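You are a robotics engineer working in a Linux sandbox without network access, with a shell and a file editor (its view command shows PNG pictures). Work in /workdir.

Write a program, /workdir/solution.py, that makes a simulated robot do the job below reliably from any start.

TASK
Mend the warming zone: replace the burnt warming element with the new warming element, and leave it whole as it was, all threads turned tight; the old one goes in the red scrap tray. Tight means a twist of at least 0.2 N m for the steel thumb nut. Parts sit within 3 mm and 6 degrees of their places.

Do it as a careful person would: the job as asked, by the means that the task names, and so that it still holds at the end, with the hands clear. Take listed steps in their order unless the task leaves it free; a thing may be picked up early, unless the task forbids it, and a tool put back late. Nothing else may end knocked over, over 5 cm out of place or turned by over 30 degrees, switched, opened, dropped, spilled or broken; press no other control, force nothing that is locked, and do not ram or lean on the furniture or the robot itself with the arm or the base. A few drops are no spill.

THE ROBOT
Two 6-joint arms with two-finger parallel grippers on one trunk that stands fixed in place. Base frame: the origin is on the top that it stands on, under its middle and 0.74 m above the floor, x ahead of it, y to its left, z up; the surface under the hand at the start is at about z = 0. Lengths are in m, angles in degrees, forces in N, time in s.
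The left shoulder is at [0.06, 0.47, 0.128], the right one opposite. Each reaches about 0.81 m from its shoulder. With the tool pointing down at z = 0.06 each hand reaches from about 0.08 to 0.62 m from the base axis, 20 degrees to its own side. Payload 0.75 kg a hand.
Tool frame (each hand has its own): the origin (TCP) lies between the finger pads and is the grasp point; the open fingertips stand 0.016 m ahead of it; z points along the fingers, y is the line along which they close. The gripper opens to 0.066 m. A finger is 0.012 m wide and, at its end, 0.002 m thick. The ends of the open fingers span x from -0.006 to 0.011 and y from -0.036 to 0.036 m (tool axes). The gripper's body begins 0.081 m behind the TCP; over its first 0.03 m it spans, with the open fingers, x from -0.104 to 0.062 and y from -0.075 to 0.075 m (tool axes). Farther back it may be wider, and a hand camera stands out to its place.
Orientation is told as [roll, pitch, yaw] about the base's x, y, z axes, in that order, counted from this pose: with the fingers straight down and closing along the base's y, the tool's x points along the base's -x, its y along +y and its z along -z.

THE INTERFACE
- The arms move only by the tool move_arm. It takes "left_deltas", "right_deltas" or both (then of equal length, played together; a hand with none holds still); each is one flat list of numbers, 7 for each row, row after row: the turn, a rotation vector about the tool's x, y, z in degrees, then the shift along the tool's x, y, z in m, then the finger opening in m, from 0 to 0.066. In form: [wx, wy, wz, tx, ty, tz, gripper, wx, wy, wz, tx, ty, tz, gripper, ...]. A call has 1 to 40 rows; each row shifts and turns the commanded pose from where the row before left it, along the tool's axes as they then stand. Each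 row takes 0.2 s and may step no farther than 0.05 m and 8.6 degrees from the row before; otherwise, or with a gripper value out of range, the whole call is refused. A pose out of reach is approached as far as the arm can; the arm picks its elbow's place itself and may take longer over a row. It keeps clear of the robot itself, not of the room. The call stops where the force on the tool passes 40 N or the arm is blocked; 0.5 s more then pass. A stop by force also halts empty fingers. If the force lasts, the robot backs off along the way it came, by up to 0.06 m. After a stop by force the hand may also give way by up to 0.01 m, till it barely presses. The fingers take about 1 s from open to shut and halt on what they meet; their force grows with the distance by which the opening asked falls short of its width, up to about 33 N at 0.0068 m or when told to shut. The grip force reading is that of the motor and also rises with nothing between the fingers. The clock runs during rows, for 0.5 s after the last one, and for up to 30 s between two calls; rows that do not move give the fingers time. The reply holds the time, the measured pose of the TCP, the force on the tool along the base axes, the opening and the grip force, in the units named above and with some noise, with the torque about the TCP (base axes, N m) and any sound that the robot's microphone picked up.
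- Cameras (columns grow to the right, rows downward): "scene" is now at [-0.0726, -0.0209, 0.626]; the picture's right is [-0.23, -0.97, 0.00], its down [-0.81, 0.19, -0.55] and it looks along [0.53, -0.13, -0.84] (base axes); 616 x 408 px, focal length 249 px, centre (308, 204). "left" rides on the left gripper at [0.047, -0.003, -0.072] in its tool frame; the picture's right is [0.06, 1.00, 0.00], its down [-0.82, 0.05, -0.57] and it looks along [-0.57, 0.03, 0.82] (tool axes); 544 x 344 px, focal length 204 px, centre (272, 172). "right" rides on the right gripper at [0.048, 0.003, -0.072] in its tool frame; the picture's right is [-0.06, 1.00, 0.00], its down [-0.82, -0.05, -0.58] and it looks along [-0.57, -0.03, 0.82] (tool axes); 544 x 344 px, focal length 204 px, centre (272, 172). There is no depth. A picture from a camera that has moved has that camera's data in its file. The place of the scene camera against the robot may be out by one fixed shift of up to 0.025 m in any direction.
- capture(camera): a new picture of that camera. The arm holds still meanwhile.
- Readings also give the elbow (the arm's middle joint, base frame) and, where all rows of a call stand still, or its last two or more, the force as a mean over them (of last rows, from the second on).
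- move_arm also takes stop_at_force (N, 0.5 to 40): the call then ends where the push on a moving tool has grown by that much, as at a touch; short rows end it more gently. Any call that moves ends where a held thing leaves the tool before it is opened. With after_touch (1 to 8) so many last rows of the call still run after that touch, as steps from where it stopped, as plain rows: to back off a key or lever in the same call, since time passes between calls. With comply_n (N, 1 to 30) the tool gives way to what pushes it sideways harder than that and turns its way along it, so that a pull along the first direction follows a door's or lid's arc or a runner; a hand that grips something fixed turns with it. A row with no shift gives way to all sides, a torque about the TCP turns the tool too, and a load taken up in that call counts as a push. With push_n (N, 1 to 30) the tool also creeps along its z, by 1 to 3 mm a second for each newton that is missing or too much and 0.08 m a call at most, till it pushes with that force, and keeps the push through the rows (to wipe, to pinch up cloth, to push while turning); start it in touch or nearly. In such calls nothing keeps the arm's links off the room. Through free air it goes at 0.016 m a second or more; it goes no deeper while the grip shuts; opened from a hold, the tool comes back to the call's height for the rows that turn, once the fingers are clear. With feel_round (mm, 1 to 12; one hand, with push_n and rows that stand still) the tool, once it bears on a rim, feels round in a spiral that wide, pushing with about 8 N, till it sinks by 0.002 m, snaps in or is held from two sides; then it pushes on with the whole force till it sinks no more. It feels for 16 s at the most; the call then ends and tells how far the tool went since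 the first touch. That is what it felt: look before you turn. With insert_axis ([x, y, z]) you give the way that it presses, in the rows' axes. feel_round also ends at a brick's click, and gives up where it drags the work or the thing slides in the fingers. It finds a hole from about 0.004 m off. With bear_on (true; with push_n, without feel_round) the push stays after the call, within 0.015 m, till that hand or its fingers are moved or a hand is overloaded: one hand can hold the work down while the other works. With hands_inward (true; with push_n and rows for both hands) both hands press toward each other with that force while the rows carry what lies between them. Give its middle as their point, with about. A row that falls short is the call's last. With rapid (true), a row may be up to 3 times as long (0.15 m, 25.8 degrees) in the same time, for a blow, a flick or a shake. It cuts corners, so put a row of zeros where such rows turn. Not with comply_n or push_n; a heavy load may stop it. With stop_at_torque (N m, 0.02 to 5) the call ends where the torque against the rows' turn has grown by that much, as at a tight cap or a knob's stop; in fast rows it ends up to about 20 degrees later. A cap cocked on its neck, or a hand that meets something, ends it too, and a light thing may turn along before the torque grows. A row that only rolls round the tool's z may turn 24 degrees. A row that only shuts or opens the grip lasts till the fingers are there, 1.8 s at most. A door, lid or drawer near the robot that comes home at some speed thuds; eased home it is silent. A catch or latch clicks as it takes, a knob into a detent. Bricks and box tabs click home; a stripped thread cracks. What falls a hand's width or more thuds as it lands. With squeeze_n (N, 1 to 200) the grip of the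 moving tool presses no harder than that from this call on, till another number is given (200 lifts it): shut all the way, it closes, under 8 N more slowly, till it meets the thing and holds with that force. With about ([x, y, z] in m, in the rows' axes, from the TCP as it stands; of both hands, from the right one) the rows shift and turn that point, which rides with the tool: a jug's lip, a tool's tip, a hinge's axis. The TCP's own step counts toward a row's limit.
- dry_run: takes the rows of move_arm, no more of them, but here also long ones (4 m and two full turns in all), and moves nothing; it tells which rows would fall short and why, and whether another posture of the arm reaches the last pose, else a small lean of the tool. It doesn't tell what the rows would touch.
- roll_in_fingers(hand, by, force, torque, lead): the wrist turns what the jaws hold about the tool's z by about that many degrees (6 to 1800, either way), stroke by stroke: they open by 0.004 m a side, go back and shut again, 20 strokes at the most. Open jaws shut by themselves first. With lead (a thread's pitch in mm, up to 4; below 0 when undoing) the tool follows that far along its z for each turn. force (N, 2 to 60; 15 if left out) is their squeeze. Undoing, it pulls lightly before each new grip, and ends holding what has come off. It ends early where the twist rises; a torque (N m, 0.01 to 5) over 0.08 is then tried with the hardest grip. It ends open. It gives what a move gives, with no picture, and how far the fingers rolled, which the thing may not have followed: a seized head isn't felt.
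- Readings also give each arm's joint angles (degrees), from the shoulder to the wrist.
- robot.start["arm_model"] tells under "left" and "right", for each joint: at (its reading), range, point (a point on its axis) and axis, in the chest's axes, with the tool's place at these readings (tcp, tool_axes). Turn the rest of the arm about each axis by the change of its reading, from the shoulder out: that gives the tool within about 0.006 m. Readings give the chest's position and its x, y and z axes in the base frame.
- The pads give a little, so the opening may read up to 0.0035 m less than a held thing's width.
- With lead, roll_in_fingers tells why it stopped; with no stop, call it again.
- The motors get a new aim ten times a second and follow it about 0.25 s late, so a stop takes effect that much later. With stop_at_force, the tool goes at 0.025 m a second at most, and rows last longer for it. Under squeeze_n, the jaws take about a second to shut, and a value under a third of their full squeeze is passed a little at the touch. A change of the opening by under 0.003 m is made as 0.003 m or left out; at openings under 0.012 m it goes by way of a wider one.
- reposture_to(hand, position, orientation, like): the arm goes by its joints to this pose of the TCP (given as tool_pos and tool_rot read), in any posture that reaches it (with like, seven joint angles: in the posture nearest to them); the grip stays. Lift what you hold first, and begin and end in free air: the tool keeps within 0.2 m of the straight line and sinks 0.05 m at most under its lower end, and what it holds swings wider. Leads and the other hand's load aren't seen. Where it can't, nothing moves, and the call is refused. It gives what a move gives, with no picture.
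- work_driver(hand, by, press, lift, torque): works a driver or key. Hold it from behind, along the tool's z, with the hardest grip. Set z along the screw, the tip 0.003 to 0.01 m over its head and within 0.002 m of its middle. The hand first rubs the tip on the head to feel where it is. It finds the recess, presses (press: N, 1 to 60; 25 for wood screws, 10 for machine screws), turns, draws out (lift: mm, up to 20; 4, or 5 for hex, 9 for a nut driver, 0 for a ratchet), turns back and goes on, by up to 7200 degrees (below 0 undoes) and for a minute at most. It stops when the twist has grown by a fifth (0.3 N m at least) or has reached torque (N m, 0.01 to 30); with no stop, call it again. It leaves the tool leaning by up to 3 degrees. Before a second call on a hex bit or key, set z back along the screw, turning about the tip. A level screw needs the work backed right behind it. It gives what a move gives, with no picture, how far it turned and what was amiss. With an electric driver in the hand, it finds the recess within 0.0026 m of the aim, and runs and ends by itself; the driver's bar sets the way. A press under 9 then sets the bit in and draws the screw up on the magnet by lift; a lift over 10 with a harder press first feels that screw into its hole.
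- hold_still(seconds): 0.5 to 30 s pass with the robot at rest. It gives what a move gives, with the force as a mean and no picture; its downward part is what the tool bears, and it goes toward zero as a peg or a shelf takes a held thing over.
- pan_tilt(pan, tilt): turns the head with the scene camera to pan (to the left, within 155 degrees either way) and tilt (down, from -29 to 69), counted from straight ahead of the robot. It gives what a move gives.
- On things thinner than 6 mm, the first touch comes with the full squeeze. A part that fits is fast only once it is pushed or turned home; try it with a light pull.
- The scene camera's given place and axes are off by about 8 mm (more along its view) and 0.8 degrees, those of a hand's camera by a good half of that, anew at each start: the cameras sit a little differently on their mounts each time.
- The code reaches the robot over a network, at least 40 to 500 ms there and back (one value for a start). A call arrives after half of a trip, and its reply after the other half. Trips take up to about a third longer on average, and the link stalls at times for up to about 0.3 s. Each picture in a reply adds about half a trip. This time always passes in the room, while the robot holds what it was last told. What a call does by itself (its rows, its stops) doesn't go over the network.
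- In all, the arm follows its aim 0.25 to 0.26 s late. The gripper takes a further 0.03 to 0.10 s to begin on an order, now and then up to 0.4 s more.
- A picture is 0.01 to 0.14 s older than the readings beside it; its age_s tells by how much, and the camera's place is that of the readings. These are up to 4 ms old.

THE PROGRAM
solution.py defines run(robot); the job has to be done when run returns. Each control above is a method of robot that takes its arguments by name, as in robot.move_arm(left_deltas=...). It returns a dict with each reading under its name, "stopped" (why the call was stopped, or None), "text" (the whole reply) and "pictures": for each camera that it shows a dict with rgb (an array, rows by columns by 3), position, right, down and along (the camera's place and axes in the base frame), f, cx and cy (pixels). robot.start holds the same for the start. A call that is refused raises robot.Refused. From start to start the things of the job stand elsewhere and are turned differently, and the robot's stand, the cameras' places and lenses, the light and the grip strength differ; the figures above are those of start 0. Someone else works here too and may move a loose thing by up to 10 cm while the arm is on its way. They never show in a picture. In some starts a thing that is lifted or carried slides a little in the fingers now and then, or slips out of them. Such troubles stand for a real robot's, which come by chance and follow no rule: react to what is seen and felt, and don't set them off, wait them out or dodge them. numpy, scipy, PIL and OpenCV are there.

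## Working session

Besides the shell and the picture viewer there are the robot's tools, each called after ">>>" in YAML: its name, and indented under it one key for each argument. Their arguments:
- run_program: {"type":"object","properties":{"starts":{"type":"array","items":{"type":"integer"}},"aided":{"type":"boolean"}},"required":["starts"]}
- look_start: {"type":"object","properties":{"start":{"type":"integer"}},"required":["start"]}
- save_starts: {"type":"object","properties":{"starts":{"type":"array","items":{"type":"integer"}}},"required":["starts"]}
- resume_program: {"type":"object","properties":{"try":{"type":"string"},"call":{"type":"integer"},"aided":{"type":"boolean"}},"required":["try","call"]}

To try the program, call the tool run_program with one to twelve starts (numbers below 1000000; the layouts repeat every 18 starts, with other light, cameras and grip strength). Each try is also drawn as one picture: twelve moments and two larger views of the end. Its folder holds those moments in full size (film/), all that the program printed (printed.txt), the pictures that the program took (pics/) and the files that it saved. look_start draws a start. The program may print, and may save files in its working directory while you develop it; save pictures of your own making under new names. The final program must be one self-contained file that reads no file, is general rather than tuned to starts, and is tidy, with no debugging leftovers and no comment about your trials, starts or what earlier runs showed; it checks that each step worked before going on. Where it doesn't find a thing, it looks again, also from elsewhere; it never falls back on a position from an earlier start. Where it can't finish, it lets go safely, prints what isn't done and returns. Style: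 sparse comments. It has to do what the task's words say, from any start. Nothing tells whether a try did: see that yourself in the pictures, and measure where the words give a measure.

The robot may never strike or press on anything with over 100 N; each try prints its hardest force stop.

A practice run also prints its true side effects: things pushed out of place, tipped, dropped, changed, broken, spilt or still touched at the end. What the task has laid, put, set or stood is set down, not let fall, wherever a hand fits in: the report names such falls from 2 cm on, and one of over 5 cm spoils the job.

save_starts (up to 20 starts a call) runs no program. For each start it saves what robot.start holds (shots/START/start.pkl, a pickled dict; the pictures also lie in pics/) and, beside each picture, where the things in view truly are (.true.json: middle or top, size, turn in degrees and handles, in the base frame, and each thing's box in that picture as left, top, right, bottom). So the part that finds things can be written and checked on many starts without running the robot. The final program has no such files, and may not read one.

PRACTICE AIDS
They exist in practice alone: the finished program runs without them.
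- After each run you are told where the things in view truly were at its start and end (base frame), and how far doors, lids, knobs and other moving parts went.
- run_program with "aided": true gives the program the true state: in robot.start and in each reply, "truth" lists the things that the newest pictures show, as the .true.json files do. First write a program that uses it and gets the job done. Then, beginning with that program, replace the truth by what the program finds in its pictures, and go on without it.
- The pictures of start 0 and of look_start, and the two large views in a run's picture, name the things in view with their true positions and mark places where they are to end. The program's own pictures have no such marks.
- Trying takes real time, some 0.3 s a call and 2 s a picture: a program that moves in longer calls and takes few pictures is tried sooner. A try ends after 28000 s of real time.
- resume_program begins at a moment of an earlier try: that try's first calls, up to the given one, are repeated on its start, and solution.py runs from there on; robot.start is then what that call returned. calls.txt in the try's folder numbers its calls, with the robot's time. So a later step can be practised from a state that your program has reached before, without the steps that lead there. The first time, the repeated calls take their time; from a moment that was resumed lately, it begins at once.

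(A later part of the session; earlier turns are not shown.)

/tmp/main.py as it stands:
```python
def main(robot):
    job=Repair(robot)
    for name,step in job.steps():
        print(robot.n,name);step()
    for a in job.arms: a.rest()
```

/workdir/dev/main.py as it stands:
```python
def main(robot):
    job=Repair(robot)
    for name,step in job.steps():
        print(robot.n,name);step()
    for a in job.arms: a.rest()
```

```bash
cd /workdir && ls src dev runs && cat dev/build.sh && cat src/10_geom.py src/20_parts.py
```

```text
dev:
base0.py
build.sh
cal.py
calfinger.py
calls.py
exp1.py
logger.py
main.py
mont.py
replay.py
rerun.py
steps.py
tfind.py
trace.py
util.py
vlib.py
zoom.py

runs:
002_start0
003_start0
004_start0
005_start0
005_start1
005_start2
006_start0
007_start0
008_start0
009_start0
010_start0

src:
10_geom.py
20_parts.py
30_vision.py
40_arm.py
50_job.py
60_steps.py
#!/bin/bash
# build.sh [run call] : dev build with logger + trace
cd /workdir; cat src/[1-6]*.py dev/logger.py dev/trace.py dev/main.py > solution.py
[ -n "$1" ] && echo "_RESUME=('$1',$2)" >> solution.py
python3 -c "import solution"; date
"""Replace the burnt element of the warming zone with the new one."""
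from itertools import product

import cv2
import numpy as np
from scipy.ndimage import gaussian_filter1d
from scipy.spatial.transform import Rotation

MM = 1e-3
UP = np.array([0.0, 0.0, 1.0])
DOWNWARD = np.diag([-1.0, 1.0, -1.0])


# ---------------------------------------------------------------- geometry

def frame(p=(0, 0, 0), R=None):
    T = np.eye(4)
    T[:3, 3] = p
    if R is not None:
        T[:3, :3] = R
    return T


def euler(roll=0.0, pitch=0.0, yaw=0.0):
    return Rotation.from_euler("xyz", [roll, pitch, yaw], degrees=True).as_matrix()


def at(x=0.0, y=0.0, z=0.0, roll=0.0, pitch=0.0, yaw=0.0):
    """A pose from millimetres and degrees."""
    return frame(np.array([x, y, z]) * MM, euler(roll, pitch, yaw))


def inv(T):
    return frame(-T[:3, :3].T @ T[:3, 3], T[:3, :3].T)


def apply(T, points):
    return np.asarray(points) @ T[:3, :3].T + T[:3, 3]


def unit(v):
    return v / (np.linalg.norm(v, axis=-1, keepdims=True) + 1e-12)


def wrap(angle, period=360.0):
    return (angle + period / 2) % period - period / 2


def yaw_of(T):
    return float(np.degrees(np.arctan2(T[1, 0], T[0, 0])))


def tilt_of(T):
    return float(np.degrees(np.arccos(np.clip(T[2, 2], -1, 1))))


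def rotvec(R):
    return Rotation.from_matrix(R).as_rotvec()


def twist(v):
    """A pose from a shift and a rotation vector."""
    return frame(v[:3], Rotation.from_rotvec(v[3:]).as_matrix())


def untwist(T):
    return np.r_[T[:3, 3], rotvec(T[:3, :3])]


def raised(T, height):
    return frame(UP * height) @ T


class Box:
    def __init__(self, x, y, z, pose=None, n=8, edges="all", rounded=0.0):
        span = np.array([x, y, z], float) * MM
        self.rounded = rounded * MM
        self.half = np.abs(span[:, 1] - span[:, 0]) / 2
        self.pose = (np.eye(4) if pose is None else pose) @ frame(span.mean(1))
        s = (np.arange(n) + 0.5) / n * 1.8 - 0.9
        levels = {"all": (-1, 0, 1), "upper": (0, 1), "lower": (-1, 0), "level": (-1, 1), "top": (1,),
                  "none": ()}[edges]
        points, tangents, faces = [], [], []
        for k in range(3):
            i, j = (k + 1) % 3, (k + 2) % 3
            for a in (-1, 1):
                for b in (-1, 1):
                    ni, nj = a * np.eye(3)[i], b * np.eye(3)[j]
                    if (ni + nj)[2] not in levels:
                        continue
                    points += list((ni + nj + s[:, None] * np.eye(3)[k]) * (self.half - self.rounded))
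                    tangents += [np.eye(3)[k]] * n
                    faces += [[ni, nj]] * n
        self.points = np.reshape(points, (-1, 3))
        self.tangents = np.reshape(tangents, (-1, 3))
        self.faces = np.reshape(faces, (-1, 2, 3))

    def outline(self, eye):
        facing = np.einsum("nfk,nk->nf", self.faces, unit(eye - self.points))
        if not self.rounded:
            return self.points, self.tangents, facing.max(1) > 0.03
        grazed = np.einsum("nf,nfk->nk", unit(np.abs(facing[:, ::-1])), self.faces)
        return self.points + self.rounded * grazed, self.tangents, facing.prod(1) < 0

    def hides(self, eye, points):
        rays = points - eye
        rays[np.abs(rays) < 1e-9] = 1e-9
        half = self.half - 0.15 * MM - self.rounded
        a, b = (-half - eye) / rays, (half - eye) / rays
        near, far = np.minimum(a, b).max(1), np.maximum(a, b).min(1)
        return (near < far) & (near < 0.995) & (far > 0)

    def distance(self, points):
        return np.linalg.norm(np.maximum(np.abs(points) - self.half, 0), axis=1)


class Cylinder:
    def __init__(self, radius, z, pose=None, n=32, bore=0.0, edges="all", sides=4):
        self.radius, self.bore, self.half = radius * MM, bore * MM, (z[1] - z[0]) * MM / 2
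        self.pose = (np.eye(4) if pose is None else pose) @ at(z=(z[0] + z[1]) / 2)
        self.n, self.edges, self.sides = n, edges, sides

    def outline(self, eye):
        rings = {"all": (1, -1), "upper": (1,), "top": (1,), "sides": (), "none": ()}[self.edges]
        parts = [(np.zeros((0, 3)), np.zeros((0, 3)), np.zeros(0, bool))]
        for end in rings:
            for radius in (self.radius, self.bore)[:1 + (self.bore > 0)]:
                n = self.n if radius > self.radius / 2 else self.n // 2
                a = (np.arange(n) + 0.5) * 2 * np.pi / n
                out = np.c_[np.cos(a), np.sin(a), 0 * a]
                points = out * radius + UP * end * self.half
                seen = np.full(n, eye[2] * end > self.half)
                if radius == self.radius:
                    seen |= (out * (eye - points)).sum(1) > 0
                parts.append((points, np.cross(UP, out), seen))
        if self.edges in ("all", "upper", "sides"):
            off = np.hypot(eye[0], eye[1])
            s = ((np.arange(self.sides) + 0.5) / self.sides * 1.8 - 0.9) * self.half
            for side in (-1, 1):
                a = np.arctan2(eye[1], eye[0]) + side * np.arccos(min(1.0, self.radius / (off + 1e-9)))
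                points = self.radius * np.array([np.cos(a), np.sin(a), 0]) + s[:, None] * UP
                parts.append((points, np.tile(UP, (self.sides, 1)), np.full(self.sides, off > 1.3 * self.radius)))
        return [np.concatenate(column) for column in zip(*parts)]

    def hides(self, eye, points):
        rays = points - eye
        rays[np.abs(rays) < 1e-9] = 1e-9

        def through(radius):
            a, b = (rays[:, :2] ** 2).sum(1), rays[:, :2] @ eye[:2]
            root = np.sqrt(np.maximum(b * b - a * (eye[:2] @ eye[:2] - radius ** 2), 0))
            return (-b - root) / a, (-b + root) / a

        ends = (np.array([[-1], [1]]) * (self.half - 0.15 * MM) - eye[2]) / rays[:, 2]
        enter, leave = through(self.radius - 0.15 * MM)
        near = np.maximum(np.maximum(enter, ends.min(0)), 0)
        far = np.minimum(np.minimum(leave, ends.max(0)), 0.995)
        hit = near < far
        if self.bore:
            enter, leave = through(self.bore + 0.15 * MM)
            hit &= (near < enter) | (far > leave)
        return hit

    def distance(self, points):
        r = np.hypot(points[:, 0], points[:, 1])
        beside = np.maximum(np.maximum(r - self.radius, self.bore - r), 0)
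        return np.hypot(beside, np.maximum(np.abs(points[:, 2]) - self.half, 0))


def outline(solids, pose, eye):
    """Edge samples of a thing in its own frame: points, tangents, and which of them face the eye."""
    parts = []
    for solid in solids:
        points, tangents, seen = solid.outline(apply(inv(pose @ solid.pose), eye))
        parts.append((apply(solid.pose, points), tangents @ solid.pose[:3, :3].T, seen))
    return [np.concatenate(column) for column in zip(*parts)]


def hidden(things, eye, points):
    mask = np.zeros(len(points), bool)
    for solids, pose in things:
        for solid in solids:
            back = inv(pose @ solid.pose)
            mask |= solid.hides(apply(back, eye), apply(back, points))
    return mask


def clearance(things, points):
    return np.min([solid.distance(apply(inv(pose @ solid.pose), points)) for solids, pose in things
                   for solid in solids], axis=0)


# ---------------------------------------------------------------- shapes, in millimetres

def ring(radius, z, n=16):
    a = np.radians(np.linspace(-150, 150, n))
    return np.c_[radius * np.cos(a), radius * np.sin(a), np.full(n, z)]


def border(x, y, z, grow, n):
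    """Points along the four sides of a rectangle, moved outward by grow."""
    s = (np.arange(n) + 0.5) / n
    return np.array([p for k in s for end, sign in ((0, -1), (1, 1))
                     for p in ((x[end] + sign * grow, y[0] + k * (y[1] - y[0]), z),
                               (x[0] + k * (x[1] - x[0]), y[end] + sign * grow, z))])


class Shape:
    """Solids for fitting edges, and pairs of points between which a tint falls off, for searching."""

    def __init__(self, solids, marks=(), underside=(), cell=8.0, yaws=np.arange(0, 360, 20)):
        self.solids, self.cell, self.yaws = solids, cell * MM, yaws
        self.underside = np.reshape(underside, (-1, 3)) * MM
        self.marks = [(tint, np.array([inside, outside], np.float32).reshape(-1, 3) * MM)
                      for tint, inside, outside in marks]


STUD_Y, PITCH = 95.0, 1.0
ELEMENT_SEAT, LIMITER_SEAT = at(z=14), at(x=84, z=33.5)
CLAMP_Z, CHEEK, NUT_Z = 44.0, 4.0, 54.0
PIN = 8.5
LIMITER_REST = at(z=PIN, pitch=-8)

PLATE = ((-92, 98), (-120, 120))
BOARD = Shape(
    [Box(*PLATE, (12, 14), n=70, edges="top"), Box((73.2, 95.1), (-19.9, 19.9), (14, 33.5), n=6)]
    + [Cylinder(2.0, (32.5, 33.51), at(84.1, y), n=8, edges="top") for y in (-9, 9)]
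    + [Box((-14.3, 14.3), (-11.9, 11.9), (14, 44), at(y=y), n=5, edges="lower") for y in (-STUD_Y, STUD_Y)]
    + [Box((66, 68.5), (-10, 10), (14, 21.4), at(yaw=a), n=1) for a in (45, 135, 225, 315)]
    + [Box((-102, 108), (-132, 132), (0, 12), edges="none")],
    [("grey", border(*PLATE, 14, -d, 6), border(*PLATE, 12, d, 6)) for d in (5, 14)],
    cell=10, yaws=np.arange(-85, 90, 5))

TERMINAL = Box((-80.4, -60), (-17.5, 17.5), (2, 15), n=12, edges="upper")
ELEMENT = [Cylinder(65, (0, 20), bore=55.7, edges="none"), Cylinder(56, (0, 8), edges="none"),
           Cylinder(63.9, (20, 30), n=90, bore=55.7, edges="top"), TERMINAL]
TERMINAL_MARKS = ("light", [(x, y, 14) for x in (-71, -77) for y in (-14, -14, 0, 0, 14, 14)],
                  [p for x in (-71, -77) for p in ((x, -27, 8), (-92, -14, 8), (x, -40, 8), (x, 40, 8), (-92, 14, 8),
                                                   (x, 27, 8))])
DISH = np.r_[ring(65, 0, 40), ring(35, 0, 8), border((-81, -60), (-18, 18), 0, 0, 4)]
NEW_ELEMENT = Shape(ELEMENT, [("light", ring(60, 30), ring(70, 30)), ("light", ring(60, 30), ring(95, 15)),
                              TERMINAL_MARKS], DISH)
BURNT_ELEMENT = Shape(ELEMENT, [("dark", ring(60, 30), ring(72, 30)), ("dark", ring(45, 28), ring(92, 15)),
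                                TERMINAL_MARKS], DISH)

HEAD = ((-11, 11), (-19, 19))
ROD = [(x, y, 14.1) for x in np.linspace(-30, -140, 9) for y in (-7, 7)]
LIMITER = Shape([Box(*HEAD, (0.1, 22.5), n=18, rounded=2),
                 Cylinder(2.17, (11, 147), at(z=14.1, pitch=-90), n=10, edges="upper", sides=36)],
                [("light", border(*HEAD, 22, -4, 3), border(*HEAD, 11, 14, 3)),
                 ("light", np.multiply(ROD, (1, 0, 1)), ROD)],
                [*border(*HEAD, 0, 0, 4), (0, -9, -PIN), (0, 9, -PIN), *((x, 0, 12) for x in range(-148, -10, 8))],
                cell=5, yaws=np.arange(0, 360, 6))

WALL = ((-94.5, 94.5), (-94.5, 94.5))
TRAY = Shape([Box(*WALL, (1, 30), n=24, edges="level")],
             [("red", border(*WALL, z, -d, 6), border(*WALL, z, d, 6)) for z, d in ((0, 6), (30, 6), (15, 25))],
             cell=12, yaws=np.arange(-45, 45, 6))

NUT = Shape([Cylinder(12.5, (0, 15.2), bore=3.05)])
CLAMP = Shape([Box((-11.8, 39.2), (-11, 11), (0, 9.9), n=10)])

ROBOT = [Cylinder(55, (0, 700))] + [Cylinder(100, (0, 160), at(60, y)) for y in (-470, 470)]
PALM = border((-85, 62), (-70, 70), -85, 0, 4) * MM
FINGER_EDGES = [((6.8, -0.1, 16), (-2.8, -0.1, 16), (0, -1, 0), np.linspace(0.15, 0.85, 6)),
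                ((-2.8, -0.1, 16), (-19.3, 4.5, -30), (0, -1, 0), np.linspace(0.05, 1, 20)),
                ((6.8, 2.2, 16), (13.2, 15.5, -15), (1, 0, 0), np.linspace(0.05, 1, 20))]
FINGER_HULLS = [[(6.8, 0, 16), (-2.8, 0, 16), (6.8, 2.4, 16), (-26.5, 6.6, -50), (18.4, 26.2, -40), (23.5, 4.6, -30),
                 (-10, 40, -50)],
                [(23, 4.6, -30), (23, 60, -30), (26, 6, -45), (26, 60, -45), (-26.5, 6.6, -50), (-26.5, 60, -50)]]
```

```bash
cd /workdir && cat src/30_vision.py
```

```text
# ---------------------------------------------------------------- pictures

def sample(image, uv, how=cv2.INTER_LINEAR):
    uv = np.ascontiguousarray(uv, np.float32)
    return np.concatenate([cv2.remap(image, part[..., 0], part[..., 1], how, borderMode=cv2.BORDER_REPLICATE)
                           for part in np.array_split(uv, len(uv) // 20000 + 1)])


def warmth(rgb):
    return (rgb[..., 0] - rgb[..., 2]) / (rgb.sum(-1) + 10)


def strongest(steps, slope, weight):
    """Sub-pixel place and height of the best weighted peak in each row."""
    peaks = np.zeros_like(slope)
    middle = slope[:, 1:-1]
    peaks[:, 1:-1] = np.where((middle > slope[:, :-2]) & (middle >= slope[:, 2:]), middle, 0)
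    peaks *= weight > 0
    i = np.clip((np.sqrt(np.maximum(peaks, 0)) * weight).argmax(1), 1, len(steps) - 2)
    k = np.arange(len(slope))
    a, b, c = slope[k, i - 1], slope[k, i], slope[k, i + 1]
    return steps[i] + np.clip(0.25 * (a - c) / (a - 2 * b + c - 1e-9), -0.5, 0.5), peaks[k, i]


class View:
    """A picture and the believed pose of its camera."""

    def __init__(self, picture):
        self.rgb = np.asarray(picture["rgb"], np.float32)
        self.smooth = cv2.GaussianBlur(self.rgb, (0, 0), 0.6)
        self.f = picture["f"]
        self.centre = np.array([picture["cx"], picture["cy"]]) - 0.5
        axes = np.array([picture["right"], picture["down"], picture["along"]]).T
        self.pose = frame(picture["position"], Rotation.from_matrix(axes).as_matrix())
        self.blocked = np.zeros(self.rgb.shape[:2], bool)
        red, green, blue = cv2.split(np.log(self.smooth + 15))
        self.tints = {"grey": (blue - red) / 0.35, "red": (red - green) / 0.5, "light": blue / 0.45,
                      "dark": -red / 0.5}
        du, dv = (cv2.Sobel(self.smooth, -1, *order, scale=1 / 8) for order in ((1, 0), (0, 1)))
        tensor = np.dstack([(du * du - dv * dv).sum(2), (2 * du * dv).sum(2), (du * du + dv * dv).sum(2)])
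        tensor = cv2.GaussianBlur(tensor, (0, 0), 0.8)
        self.grain = tensor[..., :2] / (tensor[..., 2:] + 50)

    @property
    def eye(self):
        return self.pose[:3, 3]

    def pixels(self, local):
        return local[..., :2] / np.maximum(local[..., 2:], 1e-3) * self.f + self.centre

    def project(self, points):
        return self.pixels(apply(inv(self.pose), points))

    def ground(self, uv, height):
        rays = np.concatenate([(uv - self.centre) / self.f, np.ones_like(uv[..., :1])], -1) @ self.pose[:3, :3].T
        return self.eye + rays * (height - self.eye[2]) / np.minimum(rays[..., 2:], -1e-3)

    def shows(self, uv, margin=3):
        h, w = self.blocked.shape
        inside = (uv[..., 0] > margin) & (uv[..., 0] < w - 1 - margin)
        inside &= (uv[..., 1] > margin) & (uv[..., 1] < h - 1 - margin)
        index = np.where(inside[..., None], uv, 0).round().astype(int)
        return inside & ~self.blocked[index[..., 1], index[..., 0]]

    def normals(self, points, tangents, outward=None):
        uv = self.project(points)
        normals = unit(self.project(points + tangents * 1e-4) - uv)[..., ::-1] * [1, -1]
        if outward is not None:
            normals *= np.sign(((self.project(points + outward * MM) - uv) * normals).sum(-1, keepdims=True))
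        return uv, normals

    def profiles(self, uv, normals, reach):
        steps = np.arange(-reach - 3, reach + 3.01, 0.5)
        across = uv[:, None] + normals[:, None] * steps[:, None]
        along = (normals[:, ::-1] * [1, -1])[:, None]
        return steps, sum(sample(self.smooth, across + k * along, cv2.INTER_CUBIC) for k in (-1, 0, 1)) / 3

    def edges(self, uv, normals, reach, kind="any"):
        """Offset and strength of the picture's edge near each sample, along its normal."""
        if not len(uv):
            return np.zeros(0), np.zeros(0)
        steps, colour = self.profiles(uv, normals, reach)
        if kind == "red":
            colour = 60 * np.clip(np.log((colour[..., :1] + 15) / (np.abs(colour[..., 1:2]) + 15)), 0.35, 0.7)
        slope = gaussian_filter1d(colour, 1.0, axis=1, order=1) * 2
        weight = np.exp(-2.0 * (steps / reach) ** 2) * (np.abs(steps) <= reach) * np.ones((len(uv), 1))
        inner, outer = np.roll(colour, 5, 1), np.roll(colour, -5, 1)
        if kind == "plate":
            weight *= (warmth(outer) - warmth(inner) > 0.06) & (warmth(inner) < 0.6 * warmth(outer))
        elif kind == "finger":
            weight *= (inner.max(2) < 85) & (slope.sum(2) > 0)
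        return strongest(steps, np.linalg.norm(slope, axis=2), weight)

    def spots(self, poses, points):
        """Pixels of a thing's points at each of many poses."""
        T = inv(self.pose)[:3].astype(np.float32) @ np.asarray(poses, np.float32)
        local = (T[:, :, :3].reshape(-1, 3) @ points.T.astype(np.float32)).reshape(len(T), 3, -1) + T[:, :, 3:]
        return self.pixels(local.transpose(0, 2, 1))

    def likeness(self, shape, poses):
        """How well the picture's tints bear out a shape at each pose, up to 1."""
        scores = []
        open_sight = np.pad(~self.blocked[1:-1, 1:-1], 1).astype(np.float32)
        for part in np.array_split(poses, len(poses) // 10000 + 1):
            total, seen, count = np.zeros(len(part)), np.zeros(len(part)), 1e-6
            for tint, points in shape.marks:
                uv = self.spots(part, points)
                inside, outside = np.split(sample(self.tints[tint], uv), 2, 1)
                shown = np.minimum(*np.split(sample(open_sight, uv), 2, 1))
                total += (np.tanh(inside - outside) * shown).sum(1)
                seen += shown.sum(1)
                count += shown.shape[1]
            scores.append(total / (0.6 * seen + 0.4 * count))
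        return np.concatenate(scores)

    def contour(self, shape, poses, about):
        """How well the picture's edges run along a shape's outline at poses near a given one, up to 1."""
        points, tangents, seen = outline(shape.solids, about, self.eye)
        seen &= ~hidden([(shape.solids, about)], self.eye, apply(about, points))
        uv = self.spots(poses, points[seen])
        du, dv = np.moveaxis(unit(self.spots(poses, points[seen] + MM * tangents[seen]) - uv), -1, 0)
        grain, shown = sample(self.grain, uv), self.shows(uv)
        along = grain[..., 0] * (dv * dv - du * du) - grain[..., 1] * 2 * du * dv
        return (along * shown).sum(1) / (0.6 * shown.sum(1) + 0.4 * seen.sum())

    def jacobian(self, pose, points, normals):
        """Pixels along the normals for a small twist of a thing in its own frame."""
        to_camera = inv(self.pose) @ pose
        local = apply(to_camera, points)
        pull = np.c_[normals, -(normals * local[:, :2]).sum(1) / local[:, 2]] * self.f / local[:, 2:]
        pull = pull @ to_camera[:3, :3]
        return np.c_[pull, np.cross(points, pull)]


def spread(shift, turn):
    """Covariance of a twist from deviations in millimetres and degrees."""
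    return np.diag(np.r_[np.ones(3) * shift * MM, np.radians(np.ones(3) * turn)] ** 2)


def adjoint(T):
    R, p = T[:3, :3], T[:3, 3]
    return np.block([[R, np.cross(p, R.T).T], [np.zeros((3, 3)), R]])


def robust_step(J, offsets, trust, prior, drift, scale):
    step = np.zeros(6)
    for widen in (3, 2, 1.4, 1, 1, 1):
        weight = trust / (1 + ((J @ step - offsets) / (scale * widen)) ** 2) ** 2 / max(scale, 0.7) ** 2
        information = J.T @ (J * weight[:, None])
        step = np.linalg.solve(information + prior, J.T @ (weight * offsets) - prior @ drift)
    return step, information


class Fit:
    """A shape laid on the edges of a picture, starting from a guess with the given covariance."""

    def __init__(self, view, shape, guess, covariance, others=(), reaches=(5, 3, 2, 2), start=None):
        solids, plate = shape.solids, shape is BOARD
        prior = np.linalg.inv(covariance)
        self.pose = guess if start is None else start
        for reach in reaches:
            points, tangents, seen = outline(solids, self.pose, view.eye)
            outward = np.zeros_like(points)
            if plate:
                outward[:len(solids[0].faces)] = solids[0].faces.sum(1) * [1, 1, 0]
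            world = apply(self.pose, points)
            seen &= view.shows(view.project(world))
            seen[seen] = ~hidden([(solids, self.pose), *others], view.eye, world[seen])
            R = self.pose[:3, :3]
            rim = outward.any(1)
            rows = []
            for kind, chosen in (("plate", seen & rim),
                                 ("red" if shape is TRAY else "any", seen & ~rim & (reach <= 6 or not plate))):
                uv, normals = view.normals(world[chosen], tangents[chosen] @ R.T,
                                           outward[chosen] @ R.T if kind == "plate" else None)
                rows.append((view.jacobian(self.pose, points[chosen], normals), *view.edges(uv, normals, reach, kind)))
            J, offsets, strength = (np.concatenate(column) for column in zip(*rows))
            trust = np.clip((strength - 2) / 6, 0, 1)
            step, self.information = robust_step(J, offsets, trust, prior, untwist(inv(guess) @ self.pose), reach / 3)
            self.pose = self.pose @ twist(step)
        agreement = trust * np.exp(-((J @ step - offsets) / 0.9) ** 2)
        self.seen = len(offsets)
        self.support = agreement.sum()
        self.share = self.support / max(self.seen, 20)
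        self.likeness = float(view.likeness(shape, [self.pose])[0])
        self.merit = 1.4 * self.share + 0.6 * self.likeness


def lying(shape, rest, x, y):
    """A grid of poses over a stretch of the table, in every direction."""
    cells = np.stack(np.meshgrid(np.arange(*x, shape.cell), np.arange(*y, shape.cell)), -1).reshape(-1, 1, 2)
    poses = np.tile(np.array([at(yaw=a) @ rest for a in shape.yaws], np.float32), (len(cells), 1, 1, 1))
    poses[..., :2, 3] += cells
    return poses.reshape(-1, 4, 4)


def scattered(pose, covariance, n, seed=0):
    v = np.random.default_rng(seed).standard_normal((n, 6)) @ np.linalg.cholesky(covariance).T
    v[0] = 0
    steps = np.tile(np.eye(4), (n, 1, 1))
    steps[:, :3, :3], steps[:, :3, 3] = Rotation.from_rotvec(v[:, 3:]).as_matrix(), v[:, :3]
    return pose @ steps


def apart(a, b, lever=0.06):
    return np.linalg.norm(untwist(inv(a) @ b) * np.repeat([1, lever], 3))


def search(view, shape, poses, covariance, others=(), keep=5, scores=None):
    """The best fit of a shape, starting from those of the poses that look most like it."""
    starts = []
    for pose in poses[np.argsort(-(view.likeness(shape, poses) if scores is None else scores))[:600]]:
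        pose = twist(untwist(pose.astype(float)))
        if len(starts) < keep and all(apart(pose, other) > 1.8 * shape.cell for other in starts):
            starts.append(pose)
    fits = []
    for guess in starts:
        pose = guess
        for k, scale in enumerate((0.7, 0.5, 0.35, 0.25, 0.15)):
            near = scattered(pose, covariance * scale ** 2, 300, k)
            pose = near[(0.6 * view.likeness(shape, near) + view.contour(shape, near, pose)).argmax()]
        fits += [Fit(view, shape, guess, covariance, others, reaches, pose) for reaches in ((8, 5, 3, 2, 2), (3, 2, 2))]
    return max(fits, key=lambda fit: fit.merit)


def follow(view, shape, guess, hold):
    """The fit of a held thing, which may have slid between the fingers."""
    A = adjoint(inv(hold))
    round_axis = spread(0, [0, 0, 6]) * (shape is not LIMITER)
    firm = A @ spread([1.5, 0.7, 1.5], [1, 1.5, 0.7]) @ A.T + round_axis / 16
    loose = A @ spread([6 if shape is LIMITER else 1, 0.7, 6], [1 if shape is LIMITER else 4, 12, 1]) @ A.T + round_axis
    fit = Fit(view, shape, guess, firm, reaches=(5, 3, 2, 2))
    near = scattered(guess, loose, 4000)
    other = search(view, shape, near, loose / 4, keep=4, scores=view.contour(shape, near, guess))
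    return other if other.support > 1.06 * fit.support + 2 and other.share > fit.share + 0.04 else fit


def finger_edges(width):
    points, tangents, outward = [], [], []
    for mirror in ([1, 1, 1], [1, -1, 1]):
        for a, b, out, steps in FINGER_EDGES:
            a, b = ((np.array(end) * MM + [0, width / 2, 0]) * mirror for end in (a, b))
            points += list(a + (b - a) * steps[:, None])
            tangents += [unit(b - a)] * len(steps)
            outward += [np.multiply(out, mirror)] * len(steps)
    return np.array(points), np.array(tangents), np.array(outward, float)


def finger_mask(view, mount, width):
    mask = np.zeros(view.blocked.shape, np.uint8)
    for mirror in ([1, 1, 1], [1, -1, 1]):
        for hull in FINGER_HULLS:
            uv = view.pixels(apply(inv(mount), (np.array(hull) * MM + [0, width / 2, 0]) * mirror))
            cv2.fillConvexPoly(mask, cv2.convexHull(uv.round().astype(np.int32)), 1)
    return cv2.dilate(mask, np.ones((7, 7), np.uint8)) > 0


def find_mount(view, nominal, width):
    """The camera's pose on the hand, from the fingers' outline, and the share of the outline that agrees."""
    points, tangents, outward = finger_edges(width)
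    view.pose = nominal
    normals = view.normals(points, tangents, outward)[1]
    across, along = np.arange(-12, 12.1), np.arange(-20, 20.1, 2)
    shifts = np.stack(np.meshgrid(across, across, along), -1).reshape(-1, 3) * MM
    uv = view.pixels(apply(inv(nominal), points) - shifts[:, None])
    light = np.log(cv2.GaussianBlur(view.rgb.max(2), (0, 0), 1.5) + 10)
    contrast = np.clip(sample(light, uv + 2 * normals) - sample(light, uv - 2 * normals), -0.6, 0.6)
    view.pose = nominal @ frame(shifts[(contrast @ np.exp(points[:, 2] / 0.015)).argmax()])
    A = adjoint(nominal)
    prior = np.linalg.inv(A @ spread(8, 0.6) @ A.T)
    for reach in (10, 6, 4, 3, 2, 2):
        uv, normals = view.normals(points, tangents, outward)
        offsets, strength = view.edges(uv, normals, reach, "finger")
        trust = np.clip((strength - 4) / 8, 0, 1) * view.shows(uv)
        J = view.jacobian(np.eye(4), points, normals)
        step, _ = robust_step(J, offsets, trust, prior, untwist(nominal @ inv(view.pose)), reach / 3)
        view.pose = inv(twist(step)) @ view.pose
    return view.pose, (trust * (np.abs(J @ step - offsets) < 0.5)).sum() / view.shows(uv).sum()
```

```bash
cd /workdir && cat src/40_arm.py
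```

```text
# ---------------------------------------------------------------- arms

class Trouble(Exception):
    """A step didn't work."""


def hand(position, yaw, lean=None):
    """The hand pointing down, its camera looking along yaw, and then leaned by a rotation vector."""
    R = euler(yaw=yaw) @ DOWNWARD
    return frame(position, R if lean is None else Rotation.from_rotvec(lean).as_matrix() @ R)


def heading(T):
    return yaw_of(T @ frame(R=DOWNWARD))


def gap(a, b):
    """Shift and turn from pose b to pose a, in the base axes."""
    return np.r_[a[:3, 3] - b[:3, 3], rotvec(a[:3, :3] @ b[:3, :3].T)]


def nudged(T, change):
    return frame(T[:3, 3] + change[:3], Rotation.from_rotvec(change[3:]).as_matrix() @ T[:3, :3])


class Chain:
    JOINTS = [0, 1, 3, 4, 5, 6]

    def __init__(self, model, chest):
        self.zero = np.radians(model["at"])[self.JOINTS]
        self.limits = np.radians(model["range"])[self.JOINTS]
        self.points = apply(chest, model["point"])[self.JOINTS]
        self.axes = unit(np.array(model["axis"])[self.JOINTS] @ chest[:3, :3].T)
        self.tool = chest @ frame(model["tcp"], Rotation.from_matrix(np.transpose(model["tool_axes"])).as_matrix())

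    def forward(self, q):
        turns = Rotation.from_rotvec(self.axes * (q - self.zero)[:, None]).as_matrix()
        T, axes, points = np.eye(4), [], []
        for R, axis, point in zip(turns, self.axes, self.points):
            axes.append(T[:3, :3] @ axis)
            points.append(apply(T, point))
            T = T @ frame(point - R @ point, R)
        T = T @ self.tool
        return T, np.c_[np.cross(axes, T[:3, 3] - points), axes].T

    def solve(self, T, q):
        """Joint angles for a pose, found from q; None where it is out of reach."""
        for _ in range(40):
            here, J = self.forward(q)
            error = gap(T, here)
            if np.abs(error).max() < 2e-5:
                return q
            step = J.T @ np.linalg.solve(J @ J.T + 1e-6 * np.eye(6), error)
            q = q + step / max(1.0, np.abs(step).max() / 0.35)
        return None

    def posture(self, T):
        """Joint angles for a pose with the wrist roll inside its range; None where there are none."""
        q = self.zero.copy()
        bearing = [np.arctan2(*(p[:3, 3] - self.points[0])[1::-1]) for p in (T, self.tool)]
        q[0] += wrap(bearing[0] - bearing[1], 2 * np.pi) * self.axes[0, 2]
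        q[5] += np.radians(wrap(heading(T) - heading(self.forward(q)[0]))) * np.sign(self.axes[5, 2])
        q = self.solve(T, q)
        if q is None:
            return None
        q[5] = wrap(q[5], 2 * np.pi)
        return q

    def room(self, q):
        """Degrees left to the nearest joint limit."""
        return -1.0 if q is None else np.degrees(min((q - self.limits[:, 0]).min(), (self.limits[:, 1] - q).min()))


class Drift:
    """Gaussian-process model of how far the hand truly is from its reading."""

    FIXED = np.r_[np.radians([0.5, 0.7, 0.7, 1, 1, 1]), 0.015, 0.015, 0.004, np.radians([2.5, 2.5, 2.5, 1.2]),
                  [0.001] * 3, np.radians([0.3] * 3)]

    def __init__(self):
        self.seen = []

    def basis(self, T, J):
        swing = np.r_[np.cross(UP, T[:3, 3] - [0.3, 0, 0]), UP]
        return np.c_[J, np.eye(6), swing, np.kron(np.eye(2), T[:3, :3])] * self.FIXED

    @staticmethod
    def kernel(a, b):
        (qa, Ja, Ba, na), (qb, Jb, Bb, nb) = ([np.array(c) for c in zip(*side)] for side in (a, b))
        apart = np.degrees(np.linalg.norm(qa[:, None, :5] - qb[None, :, :5], axis=2))
        local = 0.2 ** 2 * np.exp(-0.5 * (apart / 35) ** 2)
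        local += 0.07 ** 2 * np.exp(-apart / 15 - np.abs(na[:, None] - nb) / 4)
        K = np.einsum("aik,bjk,ab->aibj", Ja, Jb, local * np.radians(1) ** 2) + np.einsum("aik,bjk->aibj", Ba, Bb)
        return K.reshape(6 * len(a), 6 * len(b))

    def add(self, q, T, J, error, noise):
        count = self.seen[-1][0][3] + 1 if self.seen else 0
        self.seen = self.seen[-39:] + [((q, J, self.basis(T, J), count), error, noise + spread(0.2, 0.05))]
        places = [s[0] for s in self.seen]
        K = self.kernel(places, places)
        for i, s in enumerate(self.seen):
            K[6 * i:6 * i + 6, 6 * i:6 * i + 6] += s[2]
        self.inverse = np.linalg.inv(K)
        self.weights = self.inverse @ np.concatenate([s[1] for s in self.seen])

    def predict(self, q, T, J):
        here = [(q, J, self.basis(T, J), self.seen[-1][0][3] + 0.5 if self.seen else 0)]
        own = self.kernel(here, here)
        if not self.seen:
            return np.zeros(6), own
        K = self.kernel(here, [s[0] for s in self.seen])
        return K @ self.weights, own - K @ self.inverse @ K.T


class Arm:
    """One arm, moved by true poses: makes up for the joints' friction and for the readings' error."""

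    SLACK = np.radians([0.14, 1.08, 0.42, 0.125, 0.22, 0.21])
    BIAS = np.radians([0.01, -0.365, -0.055, 0.025, 0.0, 0.01])
    STIFFNESS = np.array([60.0, 265.0, 227.0, 78.0, 50.0, 10.4])
    OPEN = 0.066

    def __init__(self, robot, side):
        self.robot, self.side, self.sign = robot, side, 1 if side == "left" else -1
        start = robot.start
        self.chain = Chain(start["arm_model"][side], frame(start["chest position"], np.transpose(start["chest axes"])))
        self.drift = Drift()
        self.take(start)
        self.command, self.grip, self.bias = self.reading, self.OPEN, self.BIAS
        self.mount = inv(self.reading) @ View(start["pictures"][side]).pose
        self.load = self.hold = None

    def take(self, reply):
        def value(name):
            return np.array(reply[f"{self.side}_{name}"], float)

        self.reading = frame(value("tool_pos"), euler(*value("tool_rot")) @ DOWNWARD)
        self.q = np.radians(value("joint angles"))[Chain.JOINTS]
        exact = self.chain.solve(self.reading, self.q)
        if exact is not None and np.abs(exact - self.q).max() < 0.02:
            self.q = exact
        self.width, self.force, self.moment = float(value("gripper_width")), value("force"), value("moment")
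        self.stopped, self.text = reply["stopped"], reply["text"]

    def error(self, q):
        return self.drift.predict(q, *self.chain.forward(q))

    @property
    def pose(self):
        return nudged(self.reading, self.error(self.q)[0])

    @property
    def lead(self):
        """How far each joint's aim is ahead of the joint."""
        aim = self.chain.solve(self.command, self.q)
        return self.bias if aim is None else aim - self.q

    def posture(self, T):
        q = self.chain.posture(T)
        return None if q is None else self.chain.solve(nudged(T, -self.error(q)[0]), q)

    def reaches(self, T, spare=0.012):
        outward = unit((T[:3, 3] - self.chain.points[0]) * [1, 1, 0])
        return min(self.chain.room(self.posture(frame(k * spare * outward) @ T)) for k in (0, 1)) > 3

    def turn(self, q, end):
        """Degrees about the vertical by which the hand turns between two postures."""
        about = np.degrees((end - q)[[0, 5]] @ np.sign(self.chain.axes[[0, 5], 2]))
        return about + wrap(heading(self.chain.forward(end)[0]) - heading(self.chain.forward(q)[0]) - about)

    def plan(self, goals, speed, spin):
        """Joint angles, row by row, along straight lines through the goals."""
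        q, path = self.q, []
        for goal in goals:
            end = self.posture(goal)
            if self.chain.room(end) < 1:
                raise Trouble(f"the {self.side} hand can't reach {np.round(goal[:3, 3], 3)}")
            here, turn = self.chain.forward(q)[0], self.turn(q, end)
            rest = gap(self.chain.forward(end)[0] @ at(yaw=turn), here)
            n = int(np.ceil(max(np.linalg.norm(rest[:3]) / (0.2 * speed),
                                (abs(turn) + np.degrees(np.linalg.norm(rest[3:]))) / (0.2 * spin), 1)))
            for k in np.arange(1, n + 1) / n:
                q = self.chain.solve(nudged(here, k * rest) @ at(yaw=-k * turn), q)
                if self.chain.room(q) < 0:
                    raise Trouble(f"the {self.side} hand has no way to {np.round(goal[:3, 3], 3)}")
                path.append(q)
        return path

    def send(self, commands, grip=None, **options):
        """Play commanded poses; False where the call was stopped."""
        self.grip = self.grip if grip is None else float(grip)
        rows, last = [], self.command
        for T in commands:
            change = gap(T, last)
            local = untwist(inv(last) @ T)
            most = 23.9 if np.abs(local[:5]).max() < 1e-9 else 8.5
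            n = int(np.ceil(max(np.linalg.norm(change[:3]) / 0.049, np.degrees(np.linalg.norm(change[3:])) / most, 1)))
            for _ in range(n):
                following = nudged(last, change / n)
                step = untwist(inv(last) @ following)
                rows.append(np.round(np.r_[np.degrees(step[3:]), step[:3], self.grip], 7))
                last = following
        for i in range(0, len(rows), 40):
            deltas = np.ravel(rows[i:i + 40]).tolist()
            self.take(self.robot.move_arm(**{f"{self.side}_deltas": deltas}, **options))
            if self.stopped or np.linalg.norm(gap(last, self.reading)[:3]) > 0.09 and i + 40 >= len(rows):
                self.command = self.reading
                return False
        self.command = last
        return True

    def aim(self, postures, grip=None, **options):
        commands = [self.chain.forward(q)[0] for q in postures]
        if not self.send(commands + commands[-1:], grip, **options):
            raise Trouble(f"the {self.side} hand was stopped: {self.stopped}")

    def move(self, *goals, speed=0.15, spin=38.0, grip=None, **options):
        """Go through true poses, each joint's aim leading it by its slack."""
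        self.bias = (self.bias + self.BIAS) / 2
        lead = np.clip(self.lead, self.bias - self.SLACK, self.bias + self.SLACK)
        mark, postures = self.q, []
        for q in self.plan(goals, speed, spin):
            moved = np.abs(q - mark) > np.radians(0.04) + 0.06 * self.SLACK
            lead = np.where(moved, self.bias + np.sign(q - mark) * self.SLACK, lead)
            mark = np.where(moved, q, mark)
            postures.append(q + lead)
        self.aim(postures, grip, **options)

    def trim(self, miss, weight):
        """Make up a small miss with those joints that do it most finely."""
        J, lead, before = weight @ self.chain.forward(self.q)[1], self.lead, self.q
        lever = np.linalg.norm(J, axis=0)
        choices = []
        for heavy in product((0, 1), repeat=3):
            step = np.linalg.lstsq(J * [*heavy, 1, 1, 1], weight @ miss, rcond=None)[0]
            step *= np.abs(step) * lever > 0.12 * MM
            change = np.where(step == 0, 0, step + self.bias + 0.9 * np.sign(step) * self.SLACK - lead)
            change = np.sign(step) * np.maximum(np.sign(step) * change, 0.8 * np.abs(step))
            scatter = (step != 0) * (np.radians(0.04) * lever + np.minimum(0.06 * np.abs(change) * lever, 0.8 * MM))
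            choices.append((np.sum((J @ step - weight @ miss) ** 2) + scatter @ scatter, change))
        self.aim([self.q + lead + min(choices, key=lambda choice: choice[0])[1]])
        moved, lead = self.q - before, self.lead
        self.bias = np.where(np.abs(moved) > np.radians(0.12), lead - np.sign(moved) * self.SLACK,
                             np.clip(self.bias, lead - self.SLACK, lead + self.SLACK))
        self.bias = np.clip(self.bias, self.BIAS - 0.015, self.BIAS + 0.015)

    def settle(self, goal, tolerance=0.7, tries=4, upright=0.5, point=None, **options):
        """Bring the hand to a true pose in free air, judged at a point of the tool; returns the millimetres left."""
        if apart(goal, self.pose) > 4 * MM or options.get("grip", self.grip) != self.grip:
            self.move(goal, **options)
        arm = np.zeros(3) if point is None else goal[:3, :3] @ point
        weight = np.diag([1, 1, upright, 0.03, 0.03, 0.05]) @ adjoint(frame(-arm))
        for left in range(tries, -1, -1):
            miss = gap(goal, self.pose)
            size = np.linalg.norm(weight @ miss) / MM
            if size < tolerance or not left:
                return size
            if size > 6 and abs(self.force[2]) > 10:
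                raise Trouble(f"something is in the way of the {self.side} hand")
            self.trim(miss, weight)

    def feel(self, distance, lag=3.0, step=2.5):
        """Go up or down by so many millimetres, or till the hand stops following; returns how far it went."""
        start, q, lead = self.reading, self.q, self.lead
        end = self.chain.solve(raised(start, distance * MM), q)
        if end is None:
            raise Trouble(f"the {self.side} hand is at the end of its reach")
        way = np.sign(end - q) * (np.abs(end - q) > np.radians(0.04) + 0.06 * self.SLACK)
        lead = np.where(way * (lead - self.bias) < 0.6 * self.SLACK * np.abs(way), self.bias + way * self.SLACK, lead)
        n = int(np.ceil(abs(distance) / step))
        for k in np.arange(1, n + 1) / n:
            self.aim([self.chain.solve(raised(start, k * distance * MM), q) + lead])
            gone = (self.reading[2, 3] - start[2, 3]) / MM
            behind = abs(k * distance) - abs(gone)
            if behind > lag + 1.5 or behind > lag - 1.5 and -np.sign(distance) * self.force[2] > 7:
                break
        return gone

    def strain(self, force):
        """The change of the joints' aims that makes the hand push with a force."""
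        return self.chain.forward(self.q)[1][:3].T @ force / self.STIFFNESS

    def roll(self, degrees, rate=115.0, **options):
        """Turn the wrist alone, anticlockwise from above; returns how far it went."""
        before, n = self.q[5], int(np.ceil(abs(degrees) / (0.2 * rate)))
        self.send([self.command @ at(yaw=-degrees * k / n) for k in range(1, n + 1)], **options)
        return np.degrees(self.q[5] - before) * np.sign(self.chain.axes[5, 2])

    def jaws(self, opening, **options):
        self.send([self.command] * 2, opening, **options)

    def rise(self, height=0.125):
        if self.pose[2, 3] < height - 0.01:
            goal = raised(self.pose, height - self.pose[2, 3])
            inward = 0.01 * unit((self.chain.points[0] - goal[:3, 3]) * [1, 1, 0])
            near = [frame(k * inward) @ goal for k in range(8)]
            self.move(next((T for T in near if self.chain.room(self.posture(T)) > 1), goal), speed=0.1)

    def rest(self):
        goal = hand([0.24, 0.34 * self.sign, 0.24], -30 * self.sign)
        if apart(goal, self.pose) > 0.03:
            self.rise()
            self.move(goal, speed=0.2, grip=self.OPEN)

    def picture(self):
        view = View(self.robot.capture(camera=self.side)["pictures"][self.side])
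        view.pose = self.pose @ self.mount
        view.blocked = finger_mask(view, self.mount, self.width)
        return view

    def calibrate(self):
        """Find where the camera truly sits on the hand, from the fingers in its picture."""
        found = [find_mount(View(self.robot.start["pictures"][self.side]), self.mount, self.OPEN)]
        self.rest()
        picture = self.robot.capture(camera=self.side)["pictures"][self.side]
        found.append(find_mount(View(picture), self.mount, self.width))
        self.mount = max(found, key=lambda mount: mount[1])[0]

    def locate(self, view, board, others):
        """Correct the view, and what is known of the arm, by the board at its place."""
        error, covariance = self.error(self.q)
        A = adjoint(inv(board) @ frame(nudged(self.reading, error)[:3, 3]))
        covariance = A @ (covariance + spread(1, 0.4)) @ A.T
        fit = Fit(view, BOARD, board, covariance, others, (12, 6, 3, 2, 2))
        if fit.share < 0.55:
            again = Fit(view, BOARD, board, 4 * covariance, others, (40, 25, 12, 6, 3, 2, 2))
            fit = again if again.share > fit.share + 0.1 else fit
        if fit.share < 0.35 or fit.support < 25:
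            return False
        view.pose = board @ inv(fit.pose) @ view.pose
        noise = np.linalg.inv(A.T @ fit.information @ A + np.linalg.inv(spread(30, 10)))
        self.drift.add(self.q, *self.chain.forward(self.q), gap(view.pose @ inv(self.mount), self.reading), noise)
        return True
```

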